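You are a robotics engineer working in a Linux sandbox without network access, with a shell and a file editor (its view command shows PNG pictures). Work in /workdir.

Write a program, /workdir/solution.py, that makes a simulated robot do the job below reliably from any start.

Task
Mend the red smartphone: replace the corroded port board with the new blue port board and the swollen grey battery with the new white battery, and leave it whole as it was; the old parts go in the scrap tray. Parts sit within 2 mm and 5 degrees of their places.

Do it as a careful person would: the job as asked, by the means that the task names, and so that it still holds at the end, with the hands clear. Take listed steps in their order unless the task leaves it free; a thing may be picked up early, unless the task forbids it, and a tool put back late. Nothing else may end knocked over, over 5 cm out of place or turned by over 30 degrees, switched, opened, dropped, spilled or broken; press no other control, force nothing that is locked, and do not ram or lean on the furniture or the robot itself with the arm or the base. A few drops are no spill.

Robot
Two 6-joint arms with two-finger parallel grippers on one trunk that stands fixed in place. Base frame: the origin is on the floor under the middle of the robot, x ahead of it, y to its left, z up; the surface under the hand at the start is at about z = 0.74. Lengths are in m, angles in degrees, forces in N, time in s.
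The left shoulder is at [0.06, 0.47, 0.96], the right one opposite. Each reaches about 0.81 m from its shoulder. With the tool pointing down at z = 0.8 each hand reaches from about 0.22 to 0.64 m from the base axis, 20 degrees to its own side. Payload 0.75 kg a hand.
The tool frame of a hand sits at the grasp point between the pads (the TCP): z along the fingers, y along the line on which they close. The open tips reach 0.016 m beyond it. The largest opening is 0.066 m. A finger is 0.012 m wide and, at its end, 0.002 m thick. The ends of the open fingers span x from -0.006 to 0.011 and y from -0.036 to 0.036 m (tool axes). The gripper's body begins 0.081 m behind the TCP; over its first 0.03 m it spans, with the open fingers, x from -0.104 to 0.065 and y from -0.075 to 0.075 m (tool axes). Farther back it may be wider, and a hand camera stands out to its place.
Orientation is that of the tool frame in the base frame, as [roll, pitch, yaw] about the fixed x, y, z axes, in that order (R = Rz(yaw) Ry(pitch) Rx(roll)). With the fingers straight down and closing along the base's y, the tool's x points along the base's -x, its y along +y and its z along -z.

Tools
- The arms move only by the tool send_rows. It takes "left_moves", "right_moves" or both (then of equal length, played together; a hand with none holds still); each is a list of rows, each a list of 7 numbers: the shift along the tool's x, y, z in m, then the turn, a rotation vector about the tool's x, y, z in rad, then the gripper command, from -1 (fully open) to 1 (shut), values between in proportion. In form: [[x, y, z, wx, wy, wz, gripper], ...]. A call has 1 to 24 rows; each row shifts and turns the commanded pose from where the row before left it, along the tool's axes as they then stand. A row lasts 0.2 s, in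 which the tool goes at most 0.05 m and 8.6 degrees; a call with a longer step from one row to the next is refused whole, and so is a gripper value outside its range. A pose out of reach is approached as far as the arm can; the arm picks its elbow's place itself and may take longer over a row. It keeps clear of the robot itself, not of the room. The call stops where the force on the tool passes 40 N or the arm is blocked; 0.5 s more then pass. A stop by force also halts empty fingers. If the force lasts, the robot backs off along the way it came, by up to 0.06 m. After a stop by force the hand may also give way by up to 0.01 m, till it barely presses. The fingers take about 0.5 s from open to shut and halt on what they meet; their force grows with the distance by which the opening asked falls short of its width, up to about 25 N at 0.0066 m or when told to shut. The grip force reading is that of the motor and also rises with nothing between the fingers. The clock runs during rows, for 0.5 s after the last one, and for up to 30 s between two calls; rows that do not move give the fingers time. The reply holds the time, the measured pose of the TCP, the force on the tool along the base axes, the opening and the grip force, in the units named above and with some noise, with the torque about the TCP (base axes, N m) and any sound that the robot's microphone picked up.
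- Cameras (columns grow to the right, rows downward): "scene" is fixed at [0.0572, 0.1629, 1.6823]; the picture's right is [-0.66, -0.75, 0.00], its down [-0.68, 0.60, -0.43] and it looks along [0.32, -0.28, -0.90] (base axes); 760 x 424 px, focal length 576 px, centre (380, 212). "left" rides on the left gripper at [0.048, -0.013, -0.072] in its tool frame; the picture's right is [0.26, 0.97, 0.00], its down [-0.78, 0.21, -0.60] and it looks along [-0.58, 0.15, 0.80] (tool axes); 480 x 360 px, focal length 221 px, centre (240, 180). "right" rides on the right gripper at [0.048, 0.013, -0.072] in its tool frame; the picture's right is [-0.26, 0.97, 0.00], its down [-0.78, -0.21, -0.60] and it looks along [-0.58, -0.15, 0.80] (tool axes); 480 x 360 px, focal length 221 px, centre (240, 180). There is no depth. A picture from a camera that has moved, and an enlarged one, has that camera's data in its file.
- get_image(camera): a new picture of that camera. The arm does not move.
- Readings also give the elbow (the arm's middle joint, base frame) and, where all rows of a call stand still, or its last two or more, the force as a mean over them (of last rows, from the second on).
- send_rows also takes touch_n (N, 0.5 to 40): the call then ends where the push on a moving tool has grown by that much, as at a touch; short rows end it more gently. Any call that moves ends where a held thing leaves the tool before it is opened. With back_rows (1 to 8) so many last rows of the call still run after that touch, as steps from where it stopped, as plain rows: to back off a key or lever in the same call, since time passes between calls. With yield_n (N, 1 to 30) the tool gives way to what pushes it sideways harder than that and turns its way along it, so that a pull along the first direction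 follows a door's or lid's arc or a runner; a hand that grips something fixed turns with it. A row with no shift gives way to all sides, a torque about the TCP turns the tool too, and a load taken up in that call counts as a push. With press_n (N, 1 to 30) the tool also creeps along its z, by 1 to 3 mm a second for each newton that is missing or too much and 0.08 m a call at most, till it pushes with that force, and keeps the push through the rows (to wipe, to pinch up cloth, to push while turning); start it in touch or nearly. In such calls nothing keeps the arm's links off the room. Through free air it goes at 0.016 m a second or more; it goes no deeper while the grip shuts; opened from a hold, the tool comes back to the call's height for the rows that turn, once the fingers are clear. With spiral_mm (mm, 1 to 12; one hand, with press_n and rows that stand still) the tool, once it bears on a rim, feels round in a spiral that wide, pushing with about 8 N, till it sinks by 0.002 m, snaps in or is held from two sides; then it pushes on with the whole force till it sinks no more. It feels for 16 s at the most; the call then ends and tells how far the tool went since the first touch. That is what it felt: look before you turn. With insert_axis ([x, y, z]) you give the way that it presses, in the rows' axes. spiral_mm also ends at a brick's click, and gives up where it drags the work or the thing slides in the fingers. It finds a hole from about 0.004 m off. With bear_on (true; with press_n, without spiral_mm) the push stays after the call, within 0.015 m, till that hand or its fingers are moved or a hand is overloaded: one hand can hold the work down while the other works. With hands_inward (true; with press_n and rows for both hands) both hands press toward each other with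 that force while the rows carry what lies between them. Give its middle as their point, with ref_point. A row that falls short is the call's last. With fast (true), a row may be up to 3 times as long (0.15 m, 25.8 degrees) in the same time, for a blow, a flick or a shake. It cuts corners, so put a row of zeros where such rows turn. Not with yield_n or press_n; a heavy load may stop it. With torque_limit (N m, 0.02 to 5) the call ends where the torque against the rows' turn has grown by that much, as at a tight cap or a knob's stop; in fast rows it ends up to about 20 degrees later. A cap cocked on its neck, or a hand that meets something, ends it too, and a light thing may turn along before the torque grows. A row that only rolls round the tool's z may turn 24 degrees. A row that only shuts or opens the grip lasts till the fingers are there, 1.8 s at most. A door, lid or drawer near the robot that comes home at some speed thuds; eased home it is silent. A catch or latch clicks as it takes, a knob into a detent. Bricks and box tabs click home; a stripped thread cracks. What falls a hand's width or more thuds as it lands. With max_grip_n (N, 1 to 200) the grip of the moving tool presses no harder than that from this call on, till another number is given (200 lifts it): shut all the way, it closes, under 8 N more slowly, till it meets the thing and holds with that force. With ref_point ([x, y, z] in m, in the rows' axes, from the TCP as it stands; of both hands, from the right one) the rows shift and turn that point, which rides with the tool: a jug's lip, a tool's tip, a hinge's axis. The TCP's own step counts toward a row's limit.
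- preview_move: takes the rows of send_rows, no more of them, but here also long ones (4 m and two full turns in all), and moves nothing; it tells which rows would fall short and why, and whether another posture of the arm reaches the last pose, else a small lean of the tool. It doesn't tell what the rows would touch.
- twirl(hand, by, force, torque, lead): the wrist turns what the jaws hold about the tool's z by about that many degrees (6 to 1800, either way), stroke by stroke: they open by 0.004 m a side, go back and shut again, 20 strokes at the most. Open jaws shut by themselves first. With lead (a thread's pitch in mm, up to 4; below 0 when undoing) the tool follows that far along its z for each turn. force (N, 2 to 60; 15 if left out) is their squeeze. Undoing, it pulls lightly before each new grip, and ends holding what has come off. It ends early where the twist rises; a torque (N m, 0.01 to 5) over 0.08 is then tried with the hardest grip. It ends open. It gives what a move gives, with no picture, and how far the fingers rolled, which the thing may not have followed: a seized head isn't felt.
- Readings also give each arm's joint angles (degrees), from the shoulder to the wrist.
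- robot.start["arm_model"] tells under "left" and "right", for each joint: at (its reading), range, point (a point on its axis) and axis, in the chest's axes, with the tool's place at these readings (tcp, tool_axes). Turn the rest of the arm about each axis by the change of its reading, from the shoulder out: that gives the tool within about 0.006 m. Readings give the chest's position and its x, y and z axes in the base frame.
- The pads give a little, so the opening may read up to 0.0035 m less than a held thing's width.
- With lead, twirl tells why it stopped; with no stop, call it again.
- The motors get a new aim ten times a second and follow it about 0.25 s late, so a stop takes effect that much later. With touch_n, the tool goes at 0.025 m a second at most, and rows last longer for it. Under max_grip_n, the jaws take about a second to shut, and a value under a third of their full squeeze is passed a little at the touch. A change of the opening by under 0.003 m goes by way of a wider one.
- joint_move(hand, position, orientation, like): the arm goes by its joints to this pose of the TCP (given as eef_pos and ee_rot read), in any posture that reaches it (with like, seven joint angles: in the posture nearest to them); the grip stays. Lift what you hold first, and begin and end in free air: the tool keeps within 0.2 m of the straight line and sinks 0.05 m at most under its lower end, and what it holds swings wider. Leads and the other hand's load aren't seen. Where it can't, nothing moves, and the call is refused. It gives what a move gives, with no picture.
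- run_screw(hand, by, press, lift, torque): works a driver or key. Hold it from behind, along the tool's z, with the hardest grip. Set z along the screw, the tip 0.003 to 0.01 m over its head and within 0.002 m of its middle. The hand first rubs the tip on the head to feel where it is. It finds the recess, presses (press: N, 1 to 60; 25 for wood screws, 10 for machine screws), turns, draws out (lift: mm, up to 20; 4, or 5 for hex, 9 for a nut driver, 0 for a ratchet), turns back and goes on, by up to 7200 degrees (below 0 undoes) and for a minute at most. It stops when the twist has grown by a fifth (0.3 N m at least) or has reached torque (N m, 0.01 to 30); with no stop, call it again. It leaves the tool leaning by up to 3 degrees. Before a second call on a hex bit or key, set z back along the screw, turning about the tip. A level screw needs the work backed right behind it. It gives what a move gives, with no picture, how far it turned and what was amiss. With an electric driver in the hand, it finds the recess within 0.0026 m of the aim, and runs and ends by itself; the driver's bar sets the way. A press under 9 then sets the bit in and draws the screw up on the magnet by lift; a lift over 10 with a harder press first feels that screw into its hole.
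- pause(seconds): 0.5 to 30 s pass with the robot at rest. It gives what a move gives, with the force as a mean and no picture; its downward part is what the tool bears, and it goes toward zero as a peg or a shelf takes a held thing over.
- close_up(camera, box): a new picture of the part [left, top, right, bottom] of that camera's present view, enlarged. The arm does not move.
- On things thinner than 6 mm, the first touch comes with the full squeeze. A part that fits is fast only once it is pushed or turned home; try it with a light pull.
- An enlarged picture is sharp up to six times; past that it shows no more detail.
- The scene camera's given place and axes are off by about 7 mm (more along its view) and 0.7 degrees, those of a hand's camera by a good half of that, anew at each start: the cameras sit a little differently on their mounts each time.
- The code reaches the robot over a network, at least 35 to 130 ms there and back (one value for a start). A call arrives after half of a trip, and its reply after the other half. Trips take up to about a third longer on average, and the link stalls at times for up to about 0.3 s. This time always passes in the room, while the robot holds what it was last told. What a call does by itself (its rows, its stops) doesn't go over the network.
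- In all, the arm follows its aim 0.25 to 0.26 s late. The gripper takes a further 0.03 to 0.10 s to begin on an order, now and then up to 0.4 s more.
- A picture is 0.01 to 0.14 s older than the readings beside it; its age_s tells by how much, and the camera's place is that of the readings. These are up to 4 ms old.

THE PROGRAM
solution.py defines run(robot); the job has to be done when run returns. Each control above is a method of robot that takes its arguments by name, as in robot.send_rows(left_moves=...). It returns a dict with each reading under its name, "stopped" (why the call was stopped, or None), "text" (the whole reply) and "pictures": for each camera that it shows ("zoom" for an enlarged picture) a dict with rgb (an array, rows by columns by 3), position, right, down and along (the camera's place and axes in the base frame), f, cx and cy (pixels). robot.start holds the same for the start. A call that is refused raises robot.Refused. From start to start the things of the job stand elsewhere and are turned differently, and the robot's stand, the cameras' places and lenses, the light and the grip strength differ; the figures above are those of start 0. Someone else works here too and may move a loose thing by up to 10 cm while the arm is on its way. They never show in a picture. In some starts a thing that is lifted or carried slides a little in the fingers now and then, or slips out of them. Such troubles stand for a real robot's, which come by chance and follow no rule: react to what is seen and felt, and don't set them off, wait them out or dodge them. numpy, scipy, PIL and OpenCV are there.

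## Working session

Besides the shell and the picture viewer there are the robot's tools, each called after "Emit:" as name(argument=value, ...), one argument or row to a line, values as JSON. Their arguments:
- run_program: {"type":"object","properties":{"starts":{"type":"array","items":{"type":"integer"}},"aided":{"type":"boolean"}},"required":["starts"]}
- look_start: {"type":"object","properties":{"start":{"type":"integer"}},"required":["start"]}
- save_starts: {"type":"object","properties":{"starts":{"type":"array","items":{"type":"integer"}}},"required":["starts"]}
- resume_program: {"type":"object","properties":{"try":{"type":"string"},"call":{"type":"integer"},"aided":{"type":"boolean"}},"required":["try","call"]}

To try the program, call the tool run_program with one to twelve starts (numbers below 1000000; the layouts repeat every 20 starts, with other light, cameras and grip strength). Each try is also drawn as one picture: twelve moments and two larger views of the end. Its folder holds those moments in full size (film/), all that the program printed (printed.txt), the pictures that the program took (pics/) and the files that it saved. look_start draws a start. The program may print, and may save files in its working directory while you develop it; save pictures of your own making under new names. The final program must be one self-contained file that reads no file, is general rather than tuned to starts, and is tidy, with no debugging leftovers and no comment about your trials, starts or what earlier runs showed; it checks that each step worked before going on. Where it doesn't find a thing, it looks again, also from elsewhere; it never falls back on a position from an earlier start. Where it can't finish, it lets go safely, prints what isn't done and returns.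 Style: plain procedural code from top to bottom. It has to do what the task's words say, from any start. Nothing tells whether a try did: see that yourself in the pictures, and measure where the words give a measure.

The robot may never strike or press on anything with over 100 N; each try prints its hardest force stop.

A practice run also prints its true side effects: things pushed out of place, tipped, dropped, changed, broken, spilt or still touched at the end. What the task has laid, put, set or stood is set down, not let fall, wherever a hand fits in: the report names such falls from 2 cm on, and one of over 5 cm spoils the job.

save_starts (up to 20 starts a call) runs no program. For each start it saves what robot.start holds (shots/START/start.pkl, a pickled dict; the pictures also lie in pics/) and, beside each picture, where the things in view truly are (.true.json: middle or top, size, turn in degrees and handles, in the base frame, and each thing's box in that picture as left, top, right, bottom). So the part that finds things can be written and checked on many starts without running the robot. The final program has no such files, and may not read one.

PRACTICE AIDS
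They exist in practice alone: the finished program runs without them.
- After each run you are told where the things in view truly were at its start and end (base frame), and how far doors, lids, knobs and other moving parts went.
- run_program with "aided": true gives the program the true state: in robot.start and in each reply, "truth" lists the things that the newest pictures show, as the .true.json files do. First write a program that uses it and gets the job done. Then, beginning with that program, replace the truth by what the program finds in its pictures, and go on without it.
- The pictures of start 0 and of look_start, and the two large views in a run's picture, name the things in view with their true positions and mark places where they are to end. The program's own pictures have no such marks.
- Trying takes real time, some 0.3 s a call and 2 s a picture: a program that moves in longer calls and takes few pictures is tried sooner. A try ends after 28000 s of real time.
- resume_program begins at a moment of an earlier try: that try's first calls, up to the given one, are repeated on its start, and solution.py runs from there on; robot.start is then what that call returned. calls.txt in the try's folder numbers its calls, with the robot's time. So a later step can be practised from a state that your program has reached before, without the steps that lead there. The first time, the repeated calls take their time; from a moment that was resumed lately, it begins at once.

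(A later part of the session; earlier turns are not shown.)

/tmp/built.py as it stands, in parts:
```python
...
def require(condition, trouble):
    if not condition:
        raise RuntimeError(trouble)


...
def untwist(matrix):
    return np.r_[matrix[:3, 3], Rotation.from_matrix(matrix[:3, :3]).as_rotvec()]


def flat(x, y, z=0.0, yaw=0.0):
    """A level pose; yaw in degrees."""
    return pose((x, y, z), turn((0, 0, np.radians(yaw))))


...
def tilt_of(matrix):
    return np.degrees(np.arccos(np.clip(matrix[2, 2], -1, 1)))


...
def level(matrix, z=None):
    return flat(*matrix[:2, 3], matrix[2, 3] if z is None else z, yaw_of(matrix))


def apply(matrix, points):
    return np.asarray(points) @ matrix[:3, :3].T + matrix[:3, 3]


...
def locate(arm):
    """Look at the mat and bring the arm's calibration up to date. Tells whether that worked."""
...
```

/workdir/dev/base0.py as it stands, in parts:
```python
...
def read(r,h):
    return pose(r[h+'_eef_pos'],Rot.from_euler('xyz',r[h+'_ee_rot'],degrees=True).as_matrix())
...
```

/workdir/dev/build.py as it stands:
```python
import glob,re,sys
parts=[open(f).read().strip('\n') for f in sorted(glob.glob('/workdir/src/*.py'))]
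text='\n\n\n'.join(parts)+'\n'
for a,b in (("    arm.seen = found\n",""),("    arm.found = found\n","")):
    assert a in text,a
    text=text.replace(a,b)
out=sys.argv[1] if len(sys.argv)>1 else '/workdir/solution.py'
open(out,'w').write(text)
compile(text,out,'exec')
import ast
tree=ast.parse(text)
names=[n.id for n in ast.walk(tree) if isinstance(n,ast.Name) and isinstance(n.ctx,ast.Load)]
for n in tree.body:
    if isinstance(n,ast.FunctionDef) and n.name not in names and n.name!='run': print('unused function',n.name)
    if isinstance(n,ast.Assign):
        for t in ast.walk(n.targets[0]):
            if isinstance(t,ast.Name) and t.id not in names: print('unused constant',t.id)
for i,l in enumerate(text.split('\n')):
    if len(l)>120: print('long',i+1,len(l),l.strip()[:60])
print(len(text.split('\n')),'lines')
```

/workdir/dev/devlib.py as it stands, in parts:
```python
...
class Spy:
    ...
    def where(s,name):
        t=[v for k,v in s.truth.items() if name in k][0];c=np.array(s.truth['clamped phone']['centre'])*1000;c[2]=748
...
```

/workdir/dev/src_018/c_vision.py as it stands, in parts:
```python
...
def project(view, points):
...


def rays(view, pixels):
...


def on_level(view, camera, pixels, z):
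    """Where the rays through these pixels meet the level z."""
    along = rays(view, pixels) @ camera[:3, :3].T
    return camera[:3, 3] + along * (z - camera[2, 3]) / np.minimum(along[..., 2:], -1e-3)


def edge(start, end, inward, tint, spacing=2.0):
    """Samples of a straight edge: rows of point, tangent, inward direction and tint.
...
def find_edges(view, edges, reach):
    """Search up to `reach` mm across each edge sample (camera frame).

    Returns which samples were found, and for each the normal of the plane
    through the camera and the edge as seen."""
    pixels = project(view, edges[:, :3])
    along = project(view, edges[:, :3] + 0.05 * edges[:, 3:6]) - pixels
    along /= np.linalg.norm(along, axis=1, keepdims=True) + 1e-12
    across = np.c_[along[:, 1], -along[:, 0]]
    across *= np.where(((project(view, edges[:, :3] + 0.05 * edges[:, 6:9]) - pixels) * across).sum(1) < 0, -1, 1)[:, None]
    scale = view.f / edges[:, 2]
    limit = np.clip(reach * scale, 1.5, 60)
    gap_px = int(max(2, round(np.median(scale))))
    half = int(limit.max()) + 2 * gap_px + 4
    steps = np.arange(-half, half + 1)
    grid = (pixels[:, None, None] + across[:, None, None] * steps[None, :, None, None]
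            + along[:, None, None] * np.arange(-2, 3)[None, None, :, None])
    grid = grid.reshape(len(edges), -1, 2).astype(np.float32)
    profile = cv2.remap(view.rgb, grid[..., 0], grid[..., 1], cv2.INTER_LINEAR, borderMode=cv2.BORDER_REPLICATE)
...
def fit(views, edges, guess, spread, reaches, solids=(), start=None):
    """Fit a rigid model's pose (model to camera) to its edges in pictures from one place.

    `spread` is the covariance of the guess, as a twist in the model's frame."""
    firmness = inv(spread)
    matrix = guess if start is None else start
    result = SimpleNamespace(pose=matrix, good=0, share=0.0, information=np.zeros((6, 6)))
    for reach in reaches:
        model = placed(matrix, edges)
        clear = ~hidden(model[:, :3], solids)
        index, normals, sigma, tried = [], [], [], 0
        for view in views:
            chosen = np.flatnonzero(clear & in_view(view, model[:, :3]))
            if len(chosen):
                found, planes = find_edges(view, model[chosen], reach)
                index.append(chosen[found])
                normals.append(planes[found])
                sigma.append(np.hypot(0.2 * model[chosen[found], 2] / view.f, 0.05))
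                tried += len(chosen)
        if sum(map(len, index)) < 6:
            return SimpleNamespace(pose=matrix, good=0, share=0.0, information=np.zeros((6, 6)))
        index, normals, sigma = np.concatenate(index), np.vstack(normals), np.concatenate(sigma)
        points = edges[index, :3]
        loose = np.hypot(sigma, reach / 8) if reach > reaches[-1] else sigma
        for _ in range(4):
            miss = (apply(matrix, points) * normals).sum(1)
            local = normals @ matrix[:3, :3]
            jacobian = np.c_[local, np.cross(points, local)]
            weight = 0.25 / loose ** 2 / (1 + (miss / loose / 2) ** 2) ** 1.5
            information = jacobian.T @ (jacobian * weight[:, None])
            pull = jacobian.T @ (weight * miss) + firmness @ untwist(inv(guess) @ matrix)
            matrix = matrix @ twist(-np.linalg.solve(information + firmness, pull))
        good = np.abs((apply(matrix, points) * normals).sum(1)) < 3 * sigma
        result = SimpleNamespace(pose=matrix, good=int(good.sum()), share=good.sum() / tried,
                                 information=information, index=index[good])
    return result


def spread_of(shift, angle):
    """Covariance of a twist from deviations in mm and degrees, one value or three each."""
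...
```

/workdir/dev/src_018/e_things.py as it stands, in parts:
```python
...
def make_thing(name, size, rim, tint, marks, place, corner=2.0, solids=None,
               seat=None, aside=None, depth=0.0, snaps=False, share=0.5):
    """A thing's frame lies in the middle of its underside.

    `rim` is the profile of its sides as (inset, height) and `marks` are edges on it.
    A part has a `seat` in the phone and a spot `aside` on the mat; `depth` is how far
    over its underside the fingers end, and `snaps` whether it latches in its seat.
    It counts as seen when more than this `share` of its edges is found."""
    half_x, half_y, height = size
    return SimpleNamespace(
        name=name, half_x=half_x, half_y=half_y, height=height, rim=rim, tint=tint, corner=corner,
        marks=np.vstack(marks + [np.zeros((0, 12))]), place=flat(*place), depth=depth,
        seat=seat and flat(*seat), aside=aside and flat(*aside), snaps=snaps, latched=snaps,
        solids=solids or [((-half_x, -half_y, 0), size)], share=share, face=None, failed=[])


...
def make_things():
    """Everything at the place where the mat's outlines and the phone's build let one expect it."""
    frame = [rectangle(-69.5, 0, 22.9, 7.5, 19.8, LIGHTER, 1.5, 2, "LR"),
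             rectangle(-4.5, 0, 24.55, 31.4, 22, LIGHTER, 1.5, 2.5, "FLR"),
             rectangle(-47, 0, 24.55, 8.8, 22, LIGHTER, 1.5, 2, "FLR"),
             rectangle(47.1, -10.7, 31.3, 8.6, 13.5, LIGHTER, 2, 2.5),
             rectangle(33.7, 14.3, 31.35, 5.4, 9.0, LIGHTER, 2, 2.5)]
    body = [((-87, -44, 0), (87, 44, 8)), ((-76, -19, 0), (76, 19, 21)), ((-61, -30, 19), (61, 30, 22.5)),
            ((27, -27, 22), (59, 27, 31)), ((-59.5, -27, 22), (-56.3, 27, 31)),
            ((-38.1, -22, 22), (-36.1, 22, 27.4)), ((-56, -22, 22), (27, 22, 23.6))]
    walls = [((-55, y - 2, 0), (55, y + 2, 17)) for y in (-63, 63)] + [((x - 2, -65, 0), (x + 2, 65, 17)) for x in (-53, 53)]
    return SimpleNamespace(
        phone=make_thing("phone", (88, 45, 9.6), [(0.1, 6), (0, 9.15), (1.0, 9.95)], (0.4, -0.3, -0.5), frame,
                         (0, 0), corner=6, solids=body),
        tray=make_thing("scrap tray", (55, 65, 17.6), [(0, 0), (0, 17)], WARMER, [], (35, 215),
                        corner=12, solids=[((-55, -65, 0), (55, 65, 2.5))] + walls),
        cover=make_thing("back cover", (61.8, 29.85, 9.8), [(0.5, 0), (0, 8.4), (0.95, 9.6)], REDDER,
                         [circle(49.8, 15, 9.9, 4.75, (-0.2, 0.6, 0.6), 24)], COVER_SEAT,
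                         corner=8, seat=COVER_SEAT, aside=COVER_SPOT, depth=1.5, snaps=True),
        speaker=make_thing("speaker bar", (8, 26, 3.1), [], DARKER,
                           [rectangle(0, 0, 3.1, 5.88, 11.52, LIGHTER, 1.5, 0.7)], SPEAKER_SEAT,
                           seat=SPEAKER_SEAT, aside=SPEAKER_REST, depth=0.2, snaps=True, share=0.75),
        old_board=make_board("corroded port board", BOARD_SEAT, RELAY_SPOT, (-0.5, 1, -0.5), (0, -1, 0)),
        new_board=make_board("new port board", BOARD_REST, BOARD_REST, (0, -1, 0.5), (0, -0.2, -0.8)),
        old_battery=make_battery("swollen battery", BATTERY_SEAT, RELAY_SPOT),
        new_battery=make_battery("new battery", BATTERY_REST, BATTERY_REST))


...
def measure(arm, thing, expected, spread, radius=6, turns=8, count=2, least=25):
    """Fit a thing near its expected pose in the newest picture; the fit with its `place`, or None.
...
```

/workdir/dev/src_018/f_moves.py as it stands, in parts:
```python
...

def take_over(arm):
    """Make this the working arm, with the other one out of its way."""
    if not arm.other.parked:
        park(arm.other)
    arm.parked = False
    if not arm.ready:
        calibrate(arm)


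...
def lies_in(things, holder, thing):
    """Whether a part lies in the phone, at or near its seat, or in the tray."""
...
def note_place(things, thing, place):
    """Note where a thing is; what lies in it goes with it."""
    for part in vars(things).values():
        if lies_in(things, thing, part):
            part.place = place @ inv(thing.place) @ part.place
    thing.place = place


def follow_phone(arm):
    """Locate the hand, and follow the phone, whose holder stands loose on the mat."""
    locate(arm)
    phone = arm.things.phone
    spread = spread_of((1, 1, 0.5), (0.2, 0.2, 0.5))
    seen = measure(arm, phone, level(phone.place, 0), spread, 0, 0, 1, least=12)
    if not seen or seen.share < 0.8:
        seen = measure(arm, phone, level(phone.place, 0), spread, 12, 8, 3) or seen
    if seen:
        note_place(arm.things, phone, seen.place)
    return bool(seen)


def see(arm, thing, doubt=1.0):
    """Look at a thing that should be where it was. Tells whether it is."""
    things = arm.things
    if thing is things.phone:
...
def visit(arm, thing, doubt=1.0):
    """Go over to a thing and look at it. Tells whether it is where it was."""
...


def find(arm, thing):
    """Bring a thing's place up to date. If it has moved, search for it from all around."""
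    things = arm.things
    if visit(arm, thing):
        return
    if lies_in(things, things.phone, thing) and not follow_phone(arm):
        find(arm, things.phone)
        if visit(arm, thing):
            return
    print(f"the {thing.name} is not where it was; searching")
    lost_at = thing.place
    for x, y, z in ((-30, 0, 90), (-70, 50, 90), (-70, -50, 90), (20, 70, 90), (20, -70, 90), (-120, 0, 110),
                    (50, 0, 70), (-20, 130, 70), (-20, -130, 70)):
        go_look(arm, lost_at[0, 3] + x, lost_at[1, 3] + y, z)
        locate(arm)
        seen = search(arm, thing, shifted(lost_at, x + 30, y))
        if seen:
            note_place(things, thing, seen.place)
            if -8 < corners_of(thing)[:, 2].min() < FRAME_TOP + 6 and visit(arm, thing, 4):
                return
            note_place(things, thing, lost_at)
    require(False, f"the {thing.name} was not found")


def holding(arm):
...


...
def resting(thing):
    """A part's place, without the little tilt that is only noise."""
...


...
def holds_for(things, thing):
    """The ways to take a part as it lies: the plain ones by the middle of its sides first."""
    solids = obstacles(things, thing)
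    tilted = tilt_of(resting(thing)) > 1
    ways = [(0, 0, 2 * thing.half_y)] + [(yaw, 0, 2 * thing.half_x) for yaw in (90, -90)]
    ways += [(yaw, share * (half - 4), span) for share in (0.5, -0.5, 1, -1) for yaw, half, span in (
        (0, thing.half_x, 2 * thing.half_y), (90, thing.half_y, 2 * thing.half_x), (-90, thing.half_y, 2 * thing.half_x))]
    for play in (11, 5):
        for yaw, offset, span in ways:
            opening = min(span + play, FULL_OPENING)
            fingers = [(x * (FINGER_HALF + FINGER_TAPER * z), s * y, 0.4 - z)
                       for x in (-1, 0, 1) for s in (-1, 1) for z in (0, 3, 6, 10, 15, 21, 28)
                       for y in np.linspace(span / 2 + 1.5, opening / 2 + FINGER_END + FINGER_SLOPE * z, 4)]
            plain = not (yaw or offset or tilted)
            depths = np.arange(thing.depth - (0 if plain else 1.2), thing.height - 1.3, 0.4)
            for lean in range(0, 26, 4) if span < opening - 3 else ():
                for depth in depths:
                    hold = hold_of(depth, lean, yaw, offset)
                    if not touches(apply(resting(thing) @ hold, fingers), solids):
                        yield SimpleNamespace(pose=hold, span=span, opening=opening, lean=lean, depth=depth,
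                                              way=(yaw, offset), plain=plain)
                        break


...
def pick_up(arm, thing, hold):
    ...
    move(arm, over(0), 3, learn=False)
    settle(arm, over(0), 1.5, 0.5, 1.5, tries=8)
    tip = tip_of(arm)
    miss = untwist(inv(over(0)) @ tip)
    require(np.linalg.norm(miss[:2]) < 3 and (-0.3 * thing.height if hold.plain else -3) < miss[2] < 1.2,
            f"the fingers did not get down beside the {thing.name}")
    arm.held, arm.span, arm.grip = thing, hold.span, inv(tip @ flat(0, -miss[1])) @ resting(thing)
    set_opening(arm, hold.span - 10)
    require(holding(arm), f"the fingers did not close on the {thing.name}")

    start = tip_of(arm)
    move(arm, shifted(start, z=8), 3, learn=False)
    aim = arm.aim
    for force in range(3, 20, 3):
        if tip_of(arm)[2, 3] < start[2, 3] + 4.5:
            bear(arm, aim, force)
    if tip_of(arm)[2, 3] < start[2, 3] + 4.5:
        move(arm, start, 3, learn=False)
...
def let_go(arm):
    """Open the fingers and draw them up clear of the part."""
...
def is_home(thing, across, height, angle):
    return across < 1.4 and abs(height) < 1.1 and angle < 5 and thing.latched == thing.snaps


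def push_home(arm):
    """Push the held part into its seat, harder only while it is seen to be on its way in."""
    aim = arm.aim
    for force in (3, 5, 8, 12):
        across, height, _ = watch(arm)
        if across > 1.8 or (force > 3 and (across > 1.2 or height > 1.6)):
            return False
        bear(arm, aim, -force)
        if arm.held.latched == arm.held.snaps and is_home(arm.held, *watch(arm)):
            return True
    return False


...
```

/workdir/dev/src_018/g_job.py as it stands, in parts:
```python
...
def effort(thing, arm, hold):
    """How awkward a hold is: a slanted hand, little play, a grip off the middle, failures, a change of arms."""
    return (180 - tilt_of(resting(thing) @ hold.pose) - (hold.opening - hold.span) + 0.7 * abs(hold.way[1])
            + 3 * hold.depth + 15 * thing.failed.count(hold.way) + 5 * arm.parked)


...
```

```bash
cd /workdir; grep -h "picked" runs/01[5678]_start*/debug.txt | awk '{print $NF}' | sort -n | uniq -c | awk '{printf "%s x%s  ",$2,$1}'; echo; sed -n '1,60p' runs/018_start47/debug.txt | cut -c1-150; cat dev/cover1.py
```

```text
14.7 x1  14.8 x1  14.9 x2  15.0 x3  15.1 x1  15.2 x1  48.6 x1  48.7 x5  48.8 x6  48.9 x7  49.0 x12  49.1 x7  49.2 x6  50.5 x2  50.6 x1  50.7 x6  50.8 x13  50.9 x17  51.0 x8  51.1 x12  51.2 x5  51.3 x1  58.3 x1  58.5 x2  58.7 x7  58.8 x8  58.9 x10  59.0 x3  59.1 x2  59.2 x3  59.3 x1  59.6 x1  59.9 x2  60.0 x2  60.1 x1  
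   m0 c5 back cover  True 80 0.91 [56.68 52.78 24.63  1.35  2.16 -2.89] 
   l1 c7 right True 342 0.79 jump [-4.19  2.11 -1.18] tip [-85.39 -14.88 168.13]
   l3 c11 right True 331 0.88 jump [0.73 2.21 0.37] tip [ -88.4  -117.83  130.73]
   l4 c13 right True 274 0.89 jump [-2.74 -0.16 -0.53] tip [ -33.55 -152.    108.65]
== c18 back cover aside
   m7 c21 phone  True 120 0.94 [ 0.43  0.13 -0.33  0.1   0.29 -0.05] 
   m8 c22 back cover  True 139 0.97 [-0.46  0.28 23.5   0.19  0.13 -0.03] 
  hold c22 right lean 16 open 66.0 way (0, 0) True [0.   0.   2.89]
   m11 c28 phone  True 95 1.0 [ 0.72  0.54 -0.17  0.02  0.24 -0.04] 
   m12 c29 back cover  True 117 0.96 [ 0.27  0.71 23.54  0.    0.32 -0.04] like 0.99
  !c43 ['heard: pop']
   m14 c46 back cover HELD True 96 0.88 [ 0.57  0.71 40.48  0.37  0.33 -0.  ] 
  picked c46 [0.19 0.09 3.15] 58.8
TEST DROP back cover [1.0, -80.0, 44.0]
trouble with the back cover: test drop
== c51 back cover aside
   l15 c53 right True 105 0.77 jump [ 1.14 -0.26 -0.21] tip [-18.75 -79.83  68.16]
   m16 c54 back cover  False 38 0.26 [  1.68 -84.99  40.78   0.71   0.35   0.56] 
the back cover is not where it was; searching
   m18 c57 back cover  True 120 0.88 [  2.17 -78.66   6.46 -11.26  -1.09   0.34] like 0.99
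   m20 c60 back cover  True 124 0.89 [  0.99 -78.87   7.17 -11.16  -0.85   0.45] like 0.99
  hold c60 right lean 4 open 66.0 way (0, 0) False [0.   0.   5.85]
   m23 c66 back cover  True 111 0.9 [  2.3  -78.77   6.97 -11.25  -0.33   0.2 ] like 0.98
trouble with the back cover: the fingers did not get down beside the back cover
== c78 back cover aside
   m25 c82 back cover  True 125 0.89 [  2.78 -78.58   6.81 -10.78  -0.13   0.52] like 0.98
  hold c82 right lean 4 open 66.0 way (0, 0) False [0.   0.   5.85]
   m28 c88 back cover  True 111 0.91 [  2.28 -78.64   6.99 -11.07  -0.37   0.28] like 0.98
trouble with the back cover: the fingers did not get down beside the back cover
== c101 back cover aside
   m30 c105 back cover  True 127 0.9 [  2.84 -78.44   6.69 -10.85  -0.04   0.55] like 0.98
  hold c105 right lean 0 open 66.0 way (0, -28.9) False [-28.9   0.    5.9]
   m33 c112 back cover  True 131 0.91 [  1.75 -78.72   6.94 -10.76  -0.66   0.45] like 0.99
trouble with the back cover: the fingers did not get down beside the back cover
== c125 back cover aside
   m35 c129 back cover  True 121 0.86 [  1.07 -78.54   7.16 -11.15  -0.85   0.58] like 0.99
  hold c129 right lean 12 open 64.7 way (0, 28.9) False [28.9   0.    6.15]
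   m38 c135 back cover  True 96 0.95 [  1.87 -78.84   6.82 -11.24  -0.74   0.47] like 0.98
trouble with the back cover: the fingers did not get down beside the back cover
== c148 back cover aside
   m40 c152 back cover  True 119 0.86 [  1.08 -78.46   7.06 -11.12  -0.88   0.62] like 0.99
  hold c152 right lean 4 open 64.7 way (0, 0) False [0.   0.   5.85]
   m43 c159 back cover  True 112 0.91 [  2.12 -78.59   6.91 -11.1   -0.47   0.47] like 0.98
trouble with the back cover: the fingers did not get down beside the back cover
== c171 back cover aside
   m45 c175 back cover  True 125 0.89 [  2.79 -78.36   6.79 -10.91  -0.05   0.58] like 0.98
  hold c175 right lean 0 open 66.0 way (0, -28.9) False [-28.9   0.    5.9]
   m48 c182 back cover  True 132 0.92 [  1.62 -78.71   6.86 -10.73  -0.69   0.56] like 0.99
trouble with the back cover: the fingers did not get down beside the back cover
== c200 back cover aside
   m50 c203 back cover  True 112 0.81 [  1.01 -78.42   7.19 -11.1   -0.84   0.58] like 0.99
  hold c203 right lean 12 open 64.7 way (0, 28.9) False [28.9   0.    5.75]
   m53 c209 back cover  True 97 0.95 [  1.84 -78.69   6.79 -11.27  -0.62   0.59] like 0.98
trouble with the back cover: the fingers did not get down beside the back cover
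== c221 back cover aside
   m55 c225 back cover  True 120 0.86 [  1.02 -78.32   7.14 -11.08  -0.84   0.65] like 0.99
  hold c225 right lean 0 open 64.7 way (0, -57.8) False [-57.8   0.    6.3]
   m58 c231 back cover  True 132 0.92 [  1.2  -78.44   6.91 -10.78  -0.87   0.66] like 0.99
trouble with the back cover: the fingers did not get down beside the back cover
== c252 back cover aside
from logs import *
import glob,time
LAY={'363,0':'016_start20','413,0':'016_start21','363,-50':'016_start24','363,-100':'016_start26','463,0':'016_start27','413,-100':'016_start29','413,-50':'016_start32'}
def arms_of(run):
    L=load(run);out={}
    for e in L:
        if e['state']['ready']: out[e['state']['side']]=e
    if 'left' not in out:
        r=thaw(out['right']);l=arms_of('016_start20')[0];l.errors=np.zeros(18);l.mat=r.mat@inv(twist(r.errors[6:12]));return [l,r]
    A=[thaw(out[s]) for s in('left','right')]
    return A
CASES=[]
for s in(1,-1):
    CASES+=[('old_battery' if s>0 else 'new_battery',-5,s*y,z,-s*t) for y,z,t in((43,17,38),(39,20,43),(53,8,17))]
    CASES+=[('speaker',-48,s*y,z,-s*t) for y,z,t in((38,21,49),(47,15,35),(58,5,12))]
    CASES+=[(n,-48,s*y,z,-s*t) for n in ['old_board' if s>0 else 'new_board'] for y,z,t in((38,21,49),)]
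CASES+=[('cover',0,-y,z,t) for y,z,t in((52,16,33),(45,20,42),(65,5,10))]
CASES+=[('old_battery',20,140,10,31),('old_battery',30,132,8,23),('old_battery',20,174,10,-17),('old_board',0,135,10,22),('old_board',5,178,11,-16)]
def job(lay):
    A=arms_of(LAY[lay]);bad=[]
    for name,x,y,z,t in CASES:
        for yaw in(-15,0,15):
            T=make_things()
            for a in A: a.things=T;a.parked=True
            if name!='cover': T.cover.place=flat(*COVER_SPOT)
            th=getattr(T,name);th.place=flat(x,y,z,yaw)@pose(rotation=turn((np.radians(t),0,0)))
            where='in the tray' if name.startswith('old') else 'in the phone'
            try: plan(A,th,target_of(T,th,where))
            except RuntimeError: bad.append((name,y,t,yaw))
    return lay,bad
from multiprocessing import Pool
for lay,bad in Pool(2).map(job,list(LAY),1): builtins.print(lay,len(bad),'of',3*len(CASES),bad)
```

```bash
cd /workdir; python3 - <<'E'
import re
def sub(f,a,b):
    p='/workdir/src/'+f;t=open(p).read();assert t.count(a)==1,(f,a,t.count(a));open(p,'w').write(t.replace(a,b))
# unused helper, long lines
sub('c_vision.py','''def on_level(view, camera, pixels, z):
    """Where the rays through these pixels meet the level z."""
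    along = rays(view, pixels) @ camera[:3, :3].T
    return camera[:3, 3] + along * (z - camera[2, 3]) / np.minimum(along[..., 2:], -1e-3)


''','')
sub('c_vision.py','''    across *= np.where(((project(view, edges[:, :3] + 0.05 * edges[:, 6:9]) - pixels) * across).sum(1) < 0, -1, 1)[:, None]
''','''    inward = project(view, edges[:, :3] + 0.05 * edges[:, 6:9]) - pixels
    across *= np.where((inward * across).sum(1, keepdims=True) < 0, -1, 1)
''')
sub('c_vision.py','''    result = SimpleNamespace(pose=matrix, good=0, share=0.0, information=np.zeros((6, 6)))
    for reach''','''    for reach''')
sub('c_vision.py','''            return SimpleNamespace(pose=matrix, good=0, share=0.0, information=np.zeros((6, 6)))
''','''            return SimpleNamespace(pose=matrix, good=0, share=0.0)
''')
sub('c_vision.py','''        result = SimpleNamespace(pose=matrix, good=int(good.sum()), share=good.sum() / tried,
                                 information=information, index=index[good])
    return result
''','''    good = np.abs((apply(matrix, points) * normals).sum(1)) < 3 * sigma
    return SimpleNamespace(pose=matrix, good=int(good.sum()), share=good.sum() / tried,
                           information=information, edges=edges[index[good]])
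''')
sub('c_vision.py','''        good = np.abs((apply(matrix, points) * normals).sum(1)) < 3 * sigma
    good =''','''    good =''')
sub('e_things.py','''    walls = [((-55, y - 2, 0), (55, y + 2, 17)) for y in (-63, 63)] + [((x - 2, -65, 0), (x + 2, 65, 17)) for x in (-53, 53)]
''','''    walls = [((-55, y - 2, 0), (55, y + 2, 17)) for y in (-63, 63)]
    walls += [((x - 2, -65, 0), (x + 2, 65, 17)) for x in (-53, 53)]
''')
sub('e_things.py','''((-87, -44, 0), (87, 44, 8)), ((-76, -19, 0), (76, 19, 21)), ((-61, -30, 19), (61, 30, 22.5)),
            ((27, -27, 22), (59, 27, 31)), ((-59.5, -27, 22), (-56.3, 27, 31)),
            ((-38.1, -22, 22), (-36.1, 22, 27.4)), ((-56, -22, 22), (27, 22, 23.6))]''',
'''((-87.5, -44.5, 0), (87.5, 44.5, 8.8)), ((-76, -19, 0), (76, 19, 21)),
            ((-61, -30, 19), (61, 30, 22.5)), ((27, -27, 22), (59, 27, 31)), ((-59.5, -27, 22), (-56.3, 27, 31)),
            ((-38.1, -22, 22), (-36.1, 22, 27.4)), ((-56, -22, 22), (27, 22, 23.6))]''')
sub('e_things.py','snaps=True, share=0.75)','snaps=True, share=0.9)')
sub('e_things.py','share=share, face=None, failed=[])','share=share, face=None, lost=False, failed=[])')
# phone
sub('f_moves.py','''    """Locate the hand, and follow the phone, whose holder stands loose on the mat."""
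    locate(arm)
    phone = arm.things.phone
    spread = spread_of((1, 1, 0.5), (0.2, 0.2, 0.5))
    seen = measure(arm, phone, level(phone.place, 0), spread, 0, 0, 1, least=12)
    if not seen or seen.share < 0.8:
        seen = measure(arm, phone, level(phone.place, 0), spread, 12, 8, 3) or seen
    if seen:
        note_place(arm.things, phone, seen.place)
    return bool(seen)
''','''    """Locate the hand, and follow the phone, whose holder stands loose on the mat.

    Where only its long sides show, its place along its length is kept."""
    locate(arm)
    phone = arm.things.phone
    spread = spread_of((1, 1, 0.5), (0.2, 0.2, 0.5))
    seen = measure(arm, phone, level(phone.place, 0), spread, 0, 0, 1, least=12)
    if not seen or seen.share < 0.8:
        wider = measure(arm, phone, level(phone.place, 0), spread, 12, 8, 3)
        seen = wider if wider and shows_ends(wider) else seen
    if seen:
        along = 0 if shows_ends(seen) else untwist(inv(seen.place) @ phone.place)[0]
        note_place(arm.things, phone, seen.place @ flat(along, 0))
    return bool(seen)
''')
sub('f_moves.py','''def follow_phone(arm):''','''def shows_ends(seen):
    return np.abs(seen.edges[:, 6]).sum() > 5


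def follow_phone(arm):''')
sub('f_moves.py','''    if visit(arm, thing):
        return
    if lies_in(things, things.phone, thing) and not follow_phone(arm):
        find(arm, things.phone)
        if visit(arm, thing):
            return
    print''','''    if not thing.lost:
        if visit(arm, thing):
            return
        if lies_in(things, things.phone, thing) and not follow_phone(arm):
            find(arm, things.phone)
            if visit(arm, thing):
                return
    print''')
sub('f_moves.py','''and visit(arm, thing, 4):
                return
''','''and visit(arm, thing, 4):
                thing.lost = False
                return
''')
sub('f_moves.py','''            thing.place = place
        arm.held = None''','''            thing.place, thing.lost = place, True
        arm.held = None''')
sub('f_moves.py','''    ways = [(0, 0, 2 * thing.half_y)] + [(yaw, 0, 2 * thing.half_x) for yaw in (90, -90)]
    ways += [(yaw, share * (half - 4), span) for share in (0.5, -0.5, 1, -1) for yaw, half, span in (
        (0, thing.half_x, 2 * thing.half_y), (90, thing.half_y, 2 * thing.half_x), (-90, thing.half_y, 2 * thing.half_x))]
    for play in (11, 5):''','''    sides = [(0, thing.half_x, 2 * thing.half_y)] + [(yaw, thing.half_y, 2 * thing.half_x) for yaw in (90, -90)]
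    ways = [(yaw, share * (half - 4), span) for share in (0, 0.5, -0.5, 1, -1) for yaw, half, span in sides]
    for play in (11, 5, 2.5):''')
sub('f_moves.py','np.linspace(span / 2 + 1.5, opening','np.linspace(span / 2 + 1.2, opening')
sub('f_moves.py','if span < opening - 3 else ()','if span < opening - 2 else ()')
sub('f_moves.py','''    require(holding(arm), f"the fingers did not close on the {thing.name}")
''','''    if not -2.2 < arm.width - hold.span < 1.5:
        let_go(arm)
        require(False, f"the fingers did not close squarely on the {thing.name}")
''')
sub('f_moves.py','''    return across < 1.4 and abs(height) < 1.1 and angle < 5 and thing.latched == thing.snaps
''','''    return across < (2.0 if thing.snaps else 1.4) and abs(height) < 1.1 and angle < 5 and thing.latched == thing.snaps
''')
sub('f_moves.py','''        if across > 1.8 or (force > 3 and (across > 1.2 or height > 1.6)):
''','''        if not arm.held.latched and (across > 1.8 or (force > 3 and (across > 1.2 or height > 1.6))):
''')
sub('g_job.py','''    """How awkward a hold is: a slanted hand, little play, a grip off the middle, failures, a change of arms."""
    return (180 - tilt_of(resting(thing) @ hold.pose) - (hold.opening - hold.span) + 0.7 * abs(hold.way[1])
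            + 3 * hold.depth + 15 * thing.failed.count(hold.way) + 5 * arm.parked)
''','''    """How awkward a hold is: slanted, tight, shallow, narrow, off the middle, failed before, with the other arm."""
    return (180 - tilt_of(resting(thing) @ hold.pose) - (hold.opening - hold.span) + 3 * hold.depth
            + 15 * (hold.span < 20) + 0.7 * abs(hold.way[1]) + 12 * (not hold.plain)
            + 15 * thing.failed.count(hold.way) + 5 * arm.parked)
''')
sub('g_job.py','''    take_over(arm)
    find(arm, thing)
    if is_there''','''    take_over(arm)
    if troubled and where == "in the phone" and not thing.lost:
        visit(arm, things.phone)
    find(arm, thing)
    if is_there''')
E
sed -i 's/(0,255,0) if j in getattr(S,.index.,\[\]) else/(0,255,0) if hasattr(S,"edges") and (np.abs(S.edges[:,:3]-E[j,:3]).sum(1)<1e-6).any() else/' dev/logs.py
grep -n "information" src/*.py; python3 dev/build.py /tmp/built.py
```

```text
src/c_vision.py:190:            information = jacobian.T @ (jacobian * weight[:, None])
src/c_vision.py:192:            matrix = matrix @ twist(-np.linalg.solve(information + firmness, pull))
src/c_vision.py:195:                           information=information, edges=edges[index[good]])
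src/d_locate.py:84:    noise = inv(found.information + inv(spread_of(100, 30))) + spread_of(0.02, 0.005)
1406 lines
```

```bash
cd /workdir; sed -i 's/(87.5, 44.5, 8.8)/(87.5, 44.5, 9.4)/' src/e_things.py; echo 0 > dev/drop.txt; cd dev; timeout 550 python3 cover1.py 2>&1 | cut -c1-400
```

```text
363,0 0 of 66 []
413,0 0 of 66 []
363,-50 0 of 66 []
363,-100 0 of 66 []
463,0 0 of 66 []
413,-100 0 of 66 []
413,-50 0 of 66 []
```

Emit:
run_program(
  starts=[51,52,53,54,55,56,57,58,59,60,61,69],
)

```text
start 51: the program ran to its end; ended at 348 s after 359 calls; force stops 0; side effects: none; picture: runs/019_start51/film.png
truly, at the start (base frame, m): new blue port board middle [0.308, -0.125, 0.756], turned -90.0 degrees; new white battery middle [0.418, -0.125, 0.757], turned -90.0 degrees; red back cover middle [0.363, 0.0, 0.776], turned -90.0 degrees; scrap tray top [0.398, 0.215, 0.752], turned -90.0 degrees; clamped phone middle [0.363, 0.0, 0.764], turned -90.0 degrees; scrap tray middle [0.398, 0.215, 0.757], turned -90.0 degrees; blue work board middle [0.363, 0.0, 0.747], turned -90.0 degrees; repair leaflet middle [0.663, -0.009, 0.873], turned -92.0 degrees
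truly, at the end (base frame, m): new blue port board middle [0.316, 0.0, 0.774], turned -90.0 degrees; black speaker bar middle [0.315, 0.0, 0.778], turned -90.0 degrees; red back cover middle [0.363, 0.0, 0.776], turned -90.0 degrees; corroded port board middle [0.367, 0.218, 0.753], turned -90.0 degrees; swollen grey battery middle [0.412, 0.218, 0.754], turned -90.0 degrees; scrap tray top [0.398, 0.219, 0.752], turned -90.0 degrees; scrap tray middle [0.398, 0.219, 0.757], turned -90.0 degrees; clamped phone middle [0.363, 0.0, 0.764], turned -90.0 degrees; blue work board middle [0.363, 0.0, 0.747], turned -90.0 degrees
the phone is mended and the old parts are in the scrap tray

start 52: the program ran to its end; ended at 359 s after 403 calls; force stops 0; side effects: none; picture: runs/019_start52/film.png
truly, at the start (base frame, m): new blue port board middle [0.358, -0.175, 0.756], turned -90.0 degrees; new white battery middle [0.468, -0.175, 0.757], turned -90.0 degrees; red back cover middle [0.413, -0.05, 0.776], turned -90.0 degrees; scrap tray top [0.448, 0.165, 0.752], turned -90.0 degrees; clamped phone middle [0.413, -0.05, 0.764], turned -90.0 degrees; scrap tray middle [0.448, 0.165, 0.757], turned -90.0 degrees; blue work board middle [0.413, -0.05, 0.747], turned -90.0 degrees; repair leaflet middle [0.667, -0.014, 0.873], turned -90.0 degrees
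truly, at the end (base frame, m): red back cover middle [0.413, -0.05, 0.776], turned -90.0 degrees; corroded port board middle [0.421, 0.168, 0.753], turned -90.0 degrees; swollen grey battery middle [0.463, 0.165, 0.754], turned -90.0 degrees; scrap tray top [0.448, 0.165, 0.752], turned -90.0 degrees; scrap tray middle [0.448, 0.165, 0.757], turned -90.0 degrees; clamped phone middle [0.413, -0.05, 0.764], turned -90.0 degrees; blue work board middle [0.413, -0.05, 0.747], turned -90.0 degrees
the phone is mended and the old parts are in the scrap tray

start 53: the program ran to its end; ended at 319 s after 325 calls; force stops 0; side effects: none; picture: runs/019_start53/film.png
truly, at the start (base frame, m): new blue port board middle [0.308, -0.125, 0.756], turned -90.0 degrees; new white battery middle [0.418, -0.125, 0.757], turned -90.0 degrees; red back cover middle [0.363, 0.0, 0.776], turned -90.0 degrees; scrap tray top [0.398, 0.215, 0.752], turned -90.0 degrees; clamped phone middle [0.363, 0.0, 0.764], turned -90.0 degrees; blue work board middle [0.363, 0.0, 0.747], turned -90.0 degrees; scrap tray middle [0.398, 0.215, 0.757], turned -90.0 degrees; repair leaflet middle [0.646, -0.046, 0.873], turned -91.0 degrees
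truly, at the end (base frame, m): new blue port board middle [0.316, 0.001, 0.774], turned -90.0 degrees; new white battery middle [0.358, 0.0, 0.775], turned -90.0 degrees; black speaker bar middle [0.316, 0.0, 0.778], turned -90.0 degrees; red back cover middle [0.363, 0.0, 0.776], turned -90.0 degrees; corroded port board middle [0.368, 0.218, 0.753], turned -90.0 degrees; swollen grey battery middle [0.413, 0.217, 0.754], turned -91.0 degrees; scrap tray top [0.399, 0.219, 0.752], turned -90.0 degrees; scrap tray middle [0.399, 0.219, 0.757], turned -90.0 degrees; clamped phone middle [0.363, 0.0, 0.764], turned -90.0 degrees; blue work board middle [0.363, 0.0, 0.747], turned -90.0 degrees
the phone is mended and the old parts are in the scrap tray

start 54: the program ran to its end; ended at 376 s after 416 calls; force stops 0; side effects: none; picture: runs/019_start54/film.png
truly, at the start (base frame, m): new blue port board middle [0.308, -0.125, 0.756], turned -90.0 degrees; new white battery middle [0.418, -0.125, 0.757], turned -90.0 degrees; red back cover middle [0.363, 0.0, 0.776], turned -90.0 degrees; scrap tray top [0.398, 0.215, 0.752], turned -90.0 degrees; scrap tray middle [0.398, 0.215, 0.757], turned -90.0 degrees; clamped phone middle [0.363, 0.0, 0.764], turned -90.0 degrees; blue work board middle [0.363, 0.0, 0.747], turned -90.0 degrees; repair leaflet middle [0.632, -0.024, 0.873], turned -87.0 degrees
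truly, at the end (base frame, m): new blue port board middle [0.316, 0.001, 0.774], turned -90.0 degrees; new white battery middle [0.359, 0.001, 0.775], turned -90.0 degrees; black speaker bar middle [0.316, 0.0, 0.778], turned -90.0 degrees; red back cover middle [0.363, 0.0, 0.776], turned -90.0 degrees; corroded port board middle [0.367, 0.216, 0.753], turned -90.0 degrees; swollen grey battery middle [0.411, 0.219, 0.754], turned -91.0 degrees; scrap tray top [0.398, 0.218, 0.752], turned -90.0 degrees; scrap tray middle [0.398, 0.218, 0.757], turned -90.0 degrees; clamped phone middle [0.363, 0.0, 0.764], turned -90.0 degrees; blue work board middle [0.363, 0.0, 0.747], turned -90.0 degrees
the phone is mended and the old parts are in the scrap tray

start 55: the program ran to its end; ended at 382 s after 371 calls; force stops 0; side effects: none; picture: runs/019_start55/film.png
truly, at the start (base frame, m): new blue port board middle [0.308, -0.125, 0.756], turned -90.0 degrees; new white battery middle [0.418, -0.125, 0.757], turned -90.0 degrees; red back cover middle [0.363, 0.0, 0.776], turned -90.0 degrees; scrap tray top [0.398, 0.215, 0.752], turned -90.0 degrees; clamped phone middle [0.363, 0.0, 0.764], turned -90.0 degrees; blue work board middle [0.363, 0.0, 0.747], turned -90.0 degrees; scrap tray middle [0.398, 0.215, 0.757], turned -90.0 degrees; repair leaflet middle [0.652, -0.005, 0.873], turned -98.0 degrees
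truly, at the end (base frame, m): new blue port board middle [0.315, 0.0, 0.774], turned -91.0 degrees; black speaker bar middle [0.316, 0.0, 0.778], turned -90.0 degrees; red back cover middle [0.363, 0.0, 0.776], turned -90.0 degrees; corroded port board middle [0.367, 0.215, 0.753], turned -90.0 degrees; swollen grey battery middle [0.413, 0.214, 0.754], turned -90.0 degrees; scrap tray top [0.398, 0.215, 0.752], turned -90.0 degrees; scrap tray middle [0.398, 0.215, 0.757], turned -90.0 degrees; clamped phone middle [0.363, 0.0, 0.764], turned -90.0 degrees; blue work board middle [0.363, 0.0, 0.747], turned -90.0 degrees
trouble with the speaker bar: stopped in row 6 (left hand): the held thing left the tool; the commanded pose is now the measured one
the speaker bar is not where it was; searching
trouble with the new port board: stopped in row 3 (right hand): the held thing left the tool; the commanded pose is now the measured one
the new port board is not where it was; searching
the phone is mended and the old parts are in the scrap tray

start 56: the program ran to its end; ended at 438 s after 513 calls; force stops 0; side effects: none; picture: runs/019_start56/film.png
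truly, at the start (base frame, m): new blue port board middle [0.308, -0.175, 0.756], turned -90.0 degrees; new white battery middle [0.418, -0.175, 0.757], turned -90.0 degrees; red back cover middle [0.363, -0.05, 0.776], turned -90.0 degrees; scrap tray top [0.398, 0.165, 0.752], turned -90.0 degrees; scrap tray middle [0.398, 0.165, 0.757], turned -90.0 degrees; clamped phone middle [0.363, -0.05, 0.764], turned -90.0 degrees; blue work board middle [0.363, -0.05, 0.747], turned -90.0 degrees; repair leaflet middle [0.636, 0.032, 0.873], turned -97.0 degrees
truly, at the end (base frame, m): red back cover middle [0.363, -0.049, 0.776], turned -90.0 degrees; corroded port board middle [0.368, 0.166, 0.753], turned -90.0 degrees; swollen grey battery middle [0.412, 0.165, 0.754], turned -91.0 degrees; scrap tray top [0.398, 0.166, 0.752], turned -90.0 degrees; scrap tray middle [0.398, 0.166, 0.757], turned -90.0 degrees; clamped phone middle [0.363, -0.049, 0.764], turned -90.0 degrees; blue work board middle [0.363, -0.05, 0.747], turned -90.0 degrees
the phone is mended and the old parts are in the scrap tray

start 57: the program ran to its end; ended at 347 s after 354 calls; force stops 0; side effects: none; picture: runs/019_start57/film.png
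truly, at the start (base frame, m): new blue port board middle [0.308, -0.175, 0.756], turned -90.0 degrees; new white battery middle [0.418, -0.175, 0.757], turned -90.0 degrees; red back cover middle [0.363, -0.05, 0.776], turned -90.0 degrees; scrap tray top [0.398, 0.165, 0.752], turned -90.0 degrees; clamped phone middle [0.363, -0.05, 0.764], turned -90.0 degrees; blue work board middle [0.363, -0.05, 0.747], turned -90.0 degrees; scrap tray middle [0.398, 0.165, 0.757], turned -90.0 degrees; repair leaflet middle [0.667, -0.007, 0.873], turned -75.0 degrees
truly, at the end (base frame, m): red back cover middle [0.363, -0.05, 0.776], turned -90.0 degrees; corroded port board middle [0.366, 0.165, 0.753], turned -90.0 degrees; swollen grey battery middle [0.412, 0.17, 0.754], turned -90.0 degrees; scrap tray top [0.398, 0.168, 0.752], turned -90.0 degrees; scrap tray middle [0.398, 0.168, 0.757], turned -90.0 degrees; clamped phone middle [0.363, -0.05, 0.764], turned -90.0 degrees; blue work board middle [0.363, -0.05, 0.747], turned -90.0 degrees
the phone is mended and the old parts are in the scrap tray

start 58: the program ran to its end; ended at 351 s after 372 calls; force stops 0; side effects: none; picture: runs/019_start58/film.png
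truly, at the start (base frame, m): new blue port board middle [0.308, -0.125, 0.756], turned -90.0 degrees; new white battery middle [0.418, -0.125, 0.757], turned -90.0 degrees; red back cover middle [0.363, 0.0, 0.776], turned -90.0 degrees; scrap tray top [0.398, 0.215, 0.752], turned -90.0 degrees; clamped phone middle [0.363, 0.0, 0.764], turned -90.0 degrees; blue work board middle [0.363, 0.0, 0.747], turned -90.0 degrees; scrap tray middle [0.398, 0.215, 0.757], turned -90.0 degrees; repair leaflet middle [0.657, 0.044, 0.873], turned -84.0 degrees
truly, at the end (base frame, m): new blue port board middle [0.316, 0.0, 0.774], turned -90.0 degrees; black speaker bar middle [0.316, 0.0, 0.778], turned -90.0 degrees; red back cover middle [0.363, 0.0, 0.776], turned -90.0 degrees; corroded port board middle [0.368, 0.22, 0.753], turned -90.0 degrees; swollen grey battery middle [0.413, 0.219, 0.754], turned -90.0 degrees; scrap tray top [0.398, 0.222, 0.752], turned -90.0 degrees; scrap tray middle [0.398, 0.222, 0.757], turned -90.0 degrees; clamped phone middle [0.363, 0.0, 0.764], turned -90.0 degrees; blue work board middle [0.363, 0.0, 0.747], turned -90.0 degrees
the phone is mended and the old parts are in the scrap tray

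start 59: the program ran to its end; ended at 763 s after 867 calls; force stops 0; side effects: none; picture: runs/019_start59/film.png
truly, at the start (base frame, m): new blue port board middle [0.408, -0.125, 0.756], turned -90.0 degrees; new white battery middle [0.518, -0.125, 0.757], turned -90.0 degrees; red back cover middle [0.463, 0.0, 0.776], turned -90.0 degrees; scrap tray top [0.498, 0.215, 0.752], turned -90.0 degrees; scrap tray middle [0.498, 0.215, 0.757], turned -90.0 degrees; clamped phone middle [0.463, 0.0, 0.764], turned -90.0 degrees; blue work board middle [0.463, 0.0, 0.747], turned -90.0 degrees; repair leaflet middle [0.762, 0.044, 0.873], turned -79.0 degrees
truly, at the end (base frame, m): new blue port board middle [0.414, -0.001, 0.774], turned -90.0 degrees; black speaker bar middle [0.414, -0.001, 0.778], turned -89.0 degrees; red back cover middle [0.462, -0.001, 0.776], turned -90.0 degrees; corroded port board middle [0.468, 0.217, 0.753], turned -90.0 degrees; swollen grey battery middle [0.513, 0.217, 0.754], turned -90.0 degrees; scrap tray top [0.498, 0.218, 0.752], turned -90.0 degrees; scrap tray middle [0.498, 0.218, 0.757], turned -90.0 degrees; clamped phone middle [0.462, -0.001, 0.764], turned -90.0 degrees; blue work board middle [0.463, 0.0, 0.747], turned -90.0 degrees
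trouble with the back cover: the back cover does not go into its seat
trouble with the back cover: the back cover does not go into its seat
the phone is mended and the old parts are in the scrap tray

start 60: the program ran to its end; ended at 397 s after 404 calls; force stops 0; side effects: none; picture: runs/019_start60/film.png
truly, at the start (base frame, m): new blue port board middle [0.308, -0.125, 0.756], turned -90.0 degrees; new white battery middle [0.418, -0.125, 0.757], turned -90.0 degrees; red back cover middle [0.363, 0.0, 0.776], turned -90.0 degrees; scrap tray top [0.398, 0.215, 0.752], turned -90.0 degrees; clamped phone middle [0.363, 0.0, 0.764], turned -90.0 degrees; blue work board middle [0.363, 0.0, 0.747], turned -90.0 degrees; scrap tray middle [0.398, 0.215, 0.757], turned -90.0 degrees; repair leaflet middle [0.653, -0.074, 0.873], turned -87.0 degrees
truly, at the end (base frame, m): new blue port board middle [0.315, 0.0, 0.774], turned -90.0 degrees; black speaker bar middle [0.315, 0.0, 0.778], turned -90.0 degrees; red back cover middle [0.363, 0.0, 0.776], turned -90.0 degrees; corroded port board middle [0.366, 0.215, 0.753], turned -90.0 degrees; swollen grey battery middle [0.411, 0.215, 0.754], turned -90.0 degrees; scrap tray top [0.398, 0.216, 0.752], turned -90.0 degrees; scrap tray middle [0.398, 0.216, 0.757], turned -90.0 degrees; clamped phone middle [0.363, 0.0, 0.764], turned -90.0 degrees; blue work board middle [0.363, 0.0, 0.747], turned -90.0 degrees
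the phone is mended and the old parts are in the scrap tray

start 61: the program ran to its end; ended at 386 s after 419 calls; force stops 0; side effects: none; picture: runs/019_start61/film.png
truly, at the start (base frame, m): new blue port board middle [0.358, -0.125, 0.756], turned -90.0 degrees; new white battery middle [0.468, -0.125, 0.757], turned -90.0 degrees; red back cover middle [0.413, 0.0, 0.776], turned -90.0 degrees; scrap tray top [0.448, 0.215, 0.752], turned -90.0 degrees; clamped phone middle [0.413, 0.0, 0.764], turned -90.0 degrees; scrap tray middle [0.448, 0.215, 0.757], turned -90.0 degrees; blue work board middle [0.413, 0.0, 0.747], turned -90.0 degrees; repair leaflet middle [0.719, 0.017, 0.873], turned -96.0 degrees
truly, at the end (base frame, m): new blue port board middle [0.366, 0.0, 0.774], turned -90.0 degrees; new white battery middle [0.408, 0.0, 0.775], turned -90.0 degrees; black speaker bar middle [0.365, 0.0, 0.778], turned -90.0 degrees; red back cover middle [0.413, -0.001, 0.776], turned -90.0 degrees; corroded port board middle [0.417, 0.218, 0.753], turned -90.0 degrees; swollen grey battery middle [0.464, 0.215, 0.754], turned -91.0 degrees; scrap tray top [0.449, 0.218, 0.752], turned -90.0 degrees; scrap tray middle [0.449, 0.218, 0.757], turned -90.0 degrees; clamped phone middle [0.413, -0.001, 0.764], turned -90.0 degrees; blue work board middle [0.413, 0.0, 0.747], turned -90.0 degrees
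the phone is mended and the old parts are in the scrap tray

start 69: the program ran to its end; ended at 385 s after 407 calls; force stops 0; side effects: none; picture: runs/019_start69/film.png
truly, at the start (base frame, m): new blue port board middle [0.358, -0.225, 0.756], turned -90.0 degrees; new white battery middle [0.468, -0.225, 0.757], turned -90.0 degrees; red back cover middle [0.413, -0.1, 0.776], turned -90.0 degrees; scrap tray top [0.448, 0.115, 0.752], turned -90.0 degrees; scrap tray middle [0.448, 0.115, 0.757], turned -90.0 degrees; clamped phone middle [0.413, -0.1, 0.764], turned -90.0 degrees; blue work board middle [0.413, -0.1, 0.747], turned -90.0 degrees; repair leaflet middle [0.674, -0.16, 0.873], turned -91.0 degrees
truly, at the end (base frame, m): red back cover middle [0.413, -0.1, 0.776], turned -90.0 degrees; corroded port board middle [0.422, 0.112, 0.753], turned -87.0 degrees; swollen grey battery middle [0.462, 0.114, 0.754], turned -90.0 degrees; scrap tray top [0.448, 0.114, 0.752], turned -90.0 degrees; clamped phone middle [0.413, -0.1, 0.764], turned -90.0 degrees; blue work board middle [0.413, -0.1, 0.747], turned -90.0 degrees; scrap tray middle [0.448, 0.114, 0.757], turned -90.0 degrees
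trouble with the swollen battery: stopped in row 6 (right hand): the held thing left the tool; the commanded pose is now the measured one
the swollen battery is not where it was; searching
the corroded port board is not where it was; searching
the phone is mended and the old parts are in the scrap tray
```

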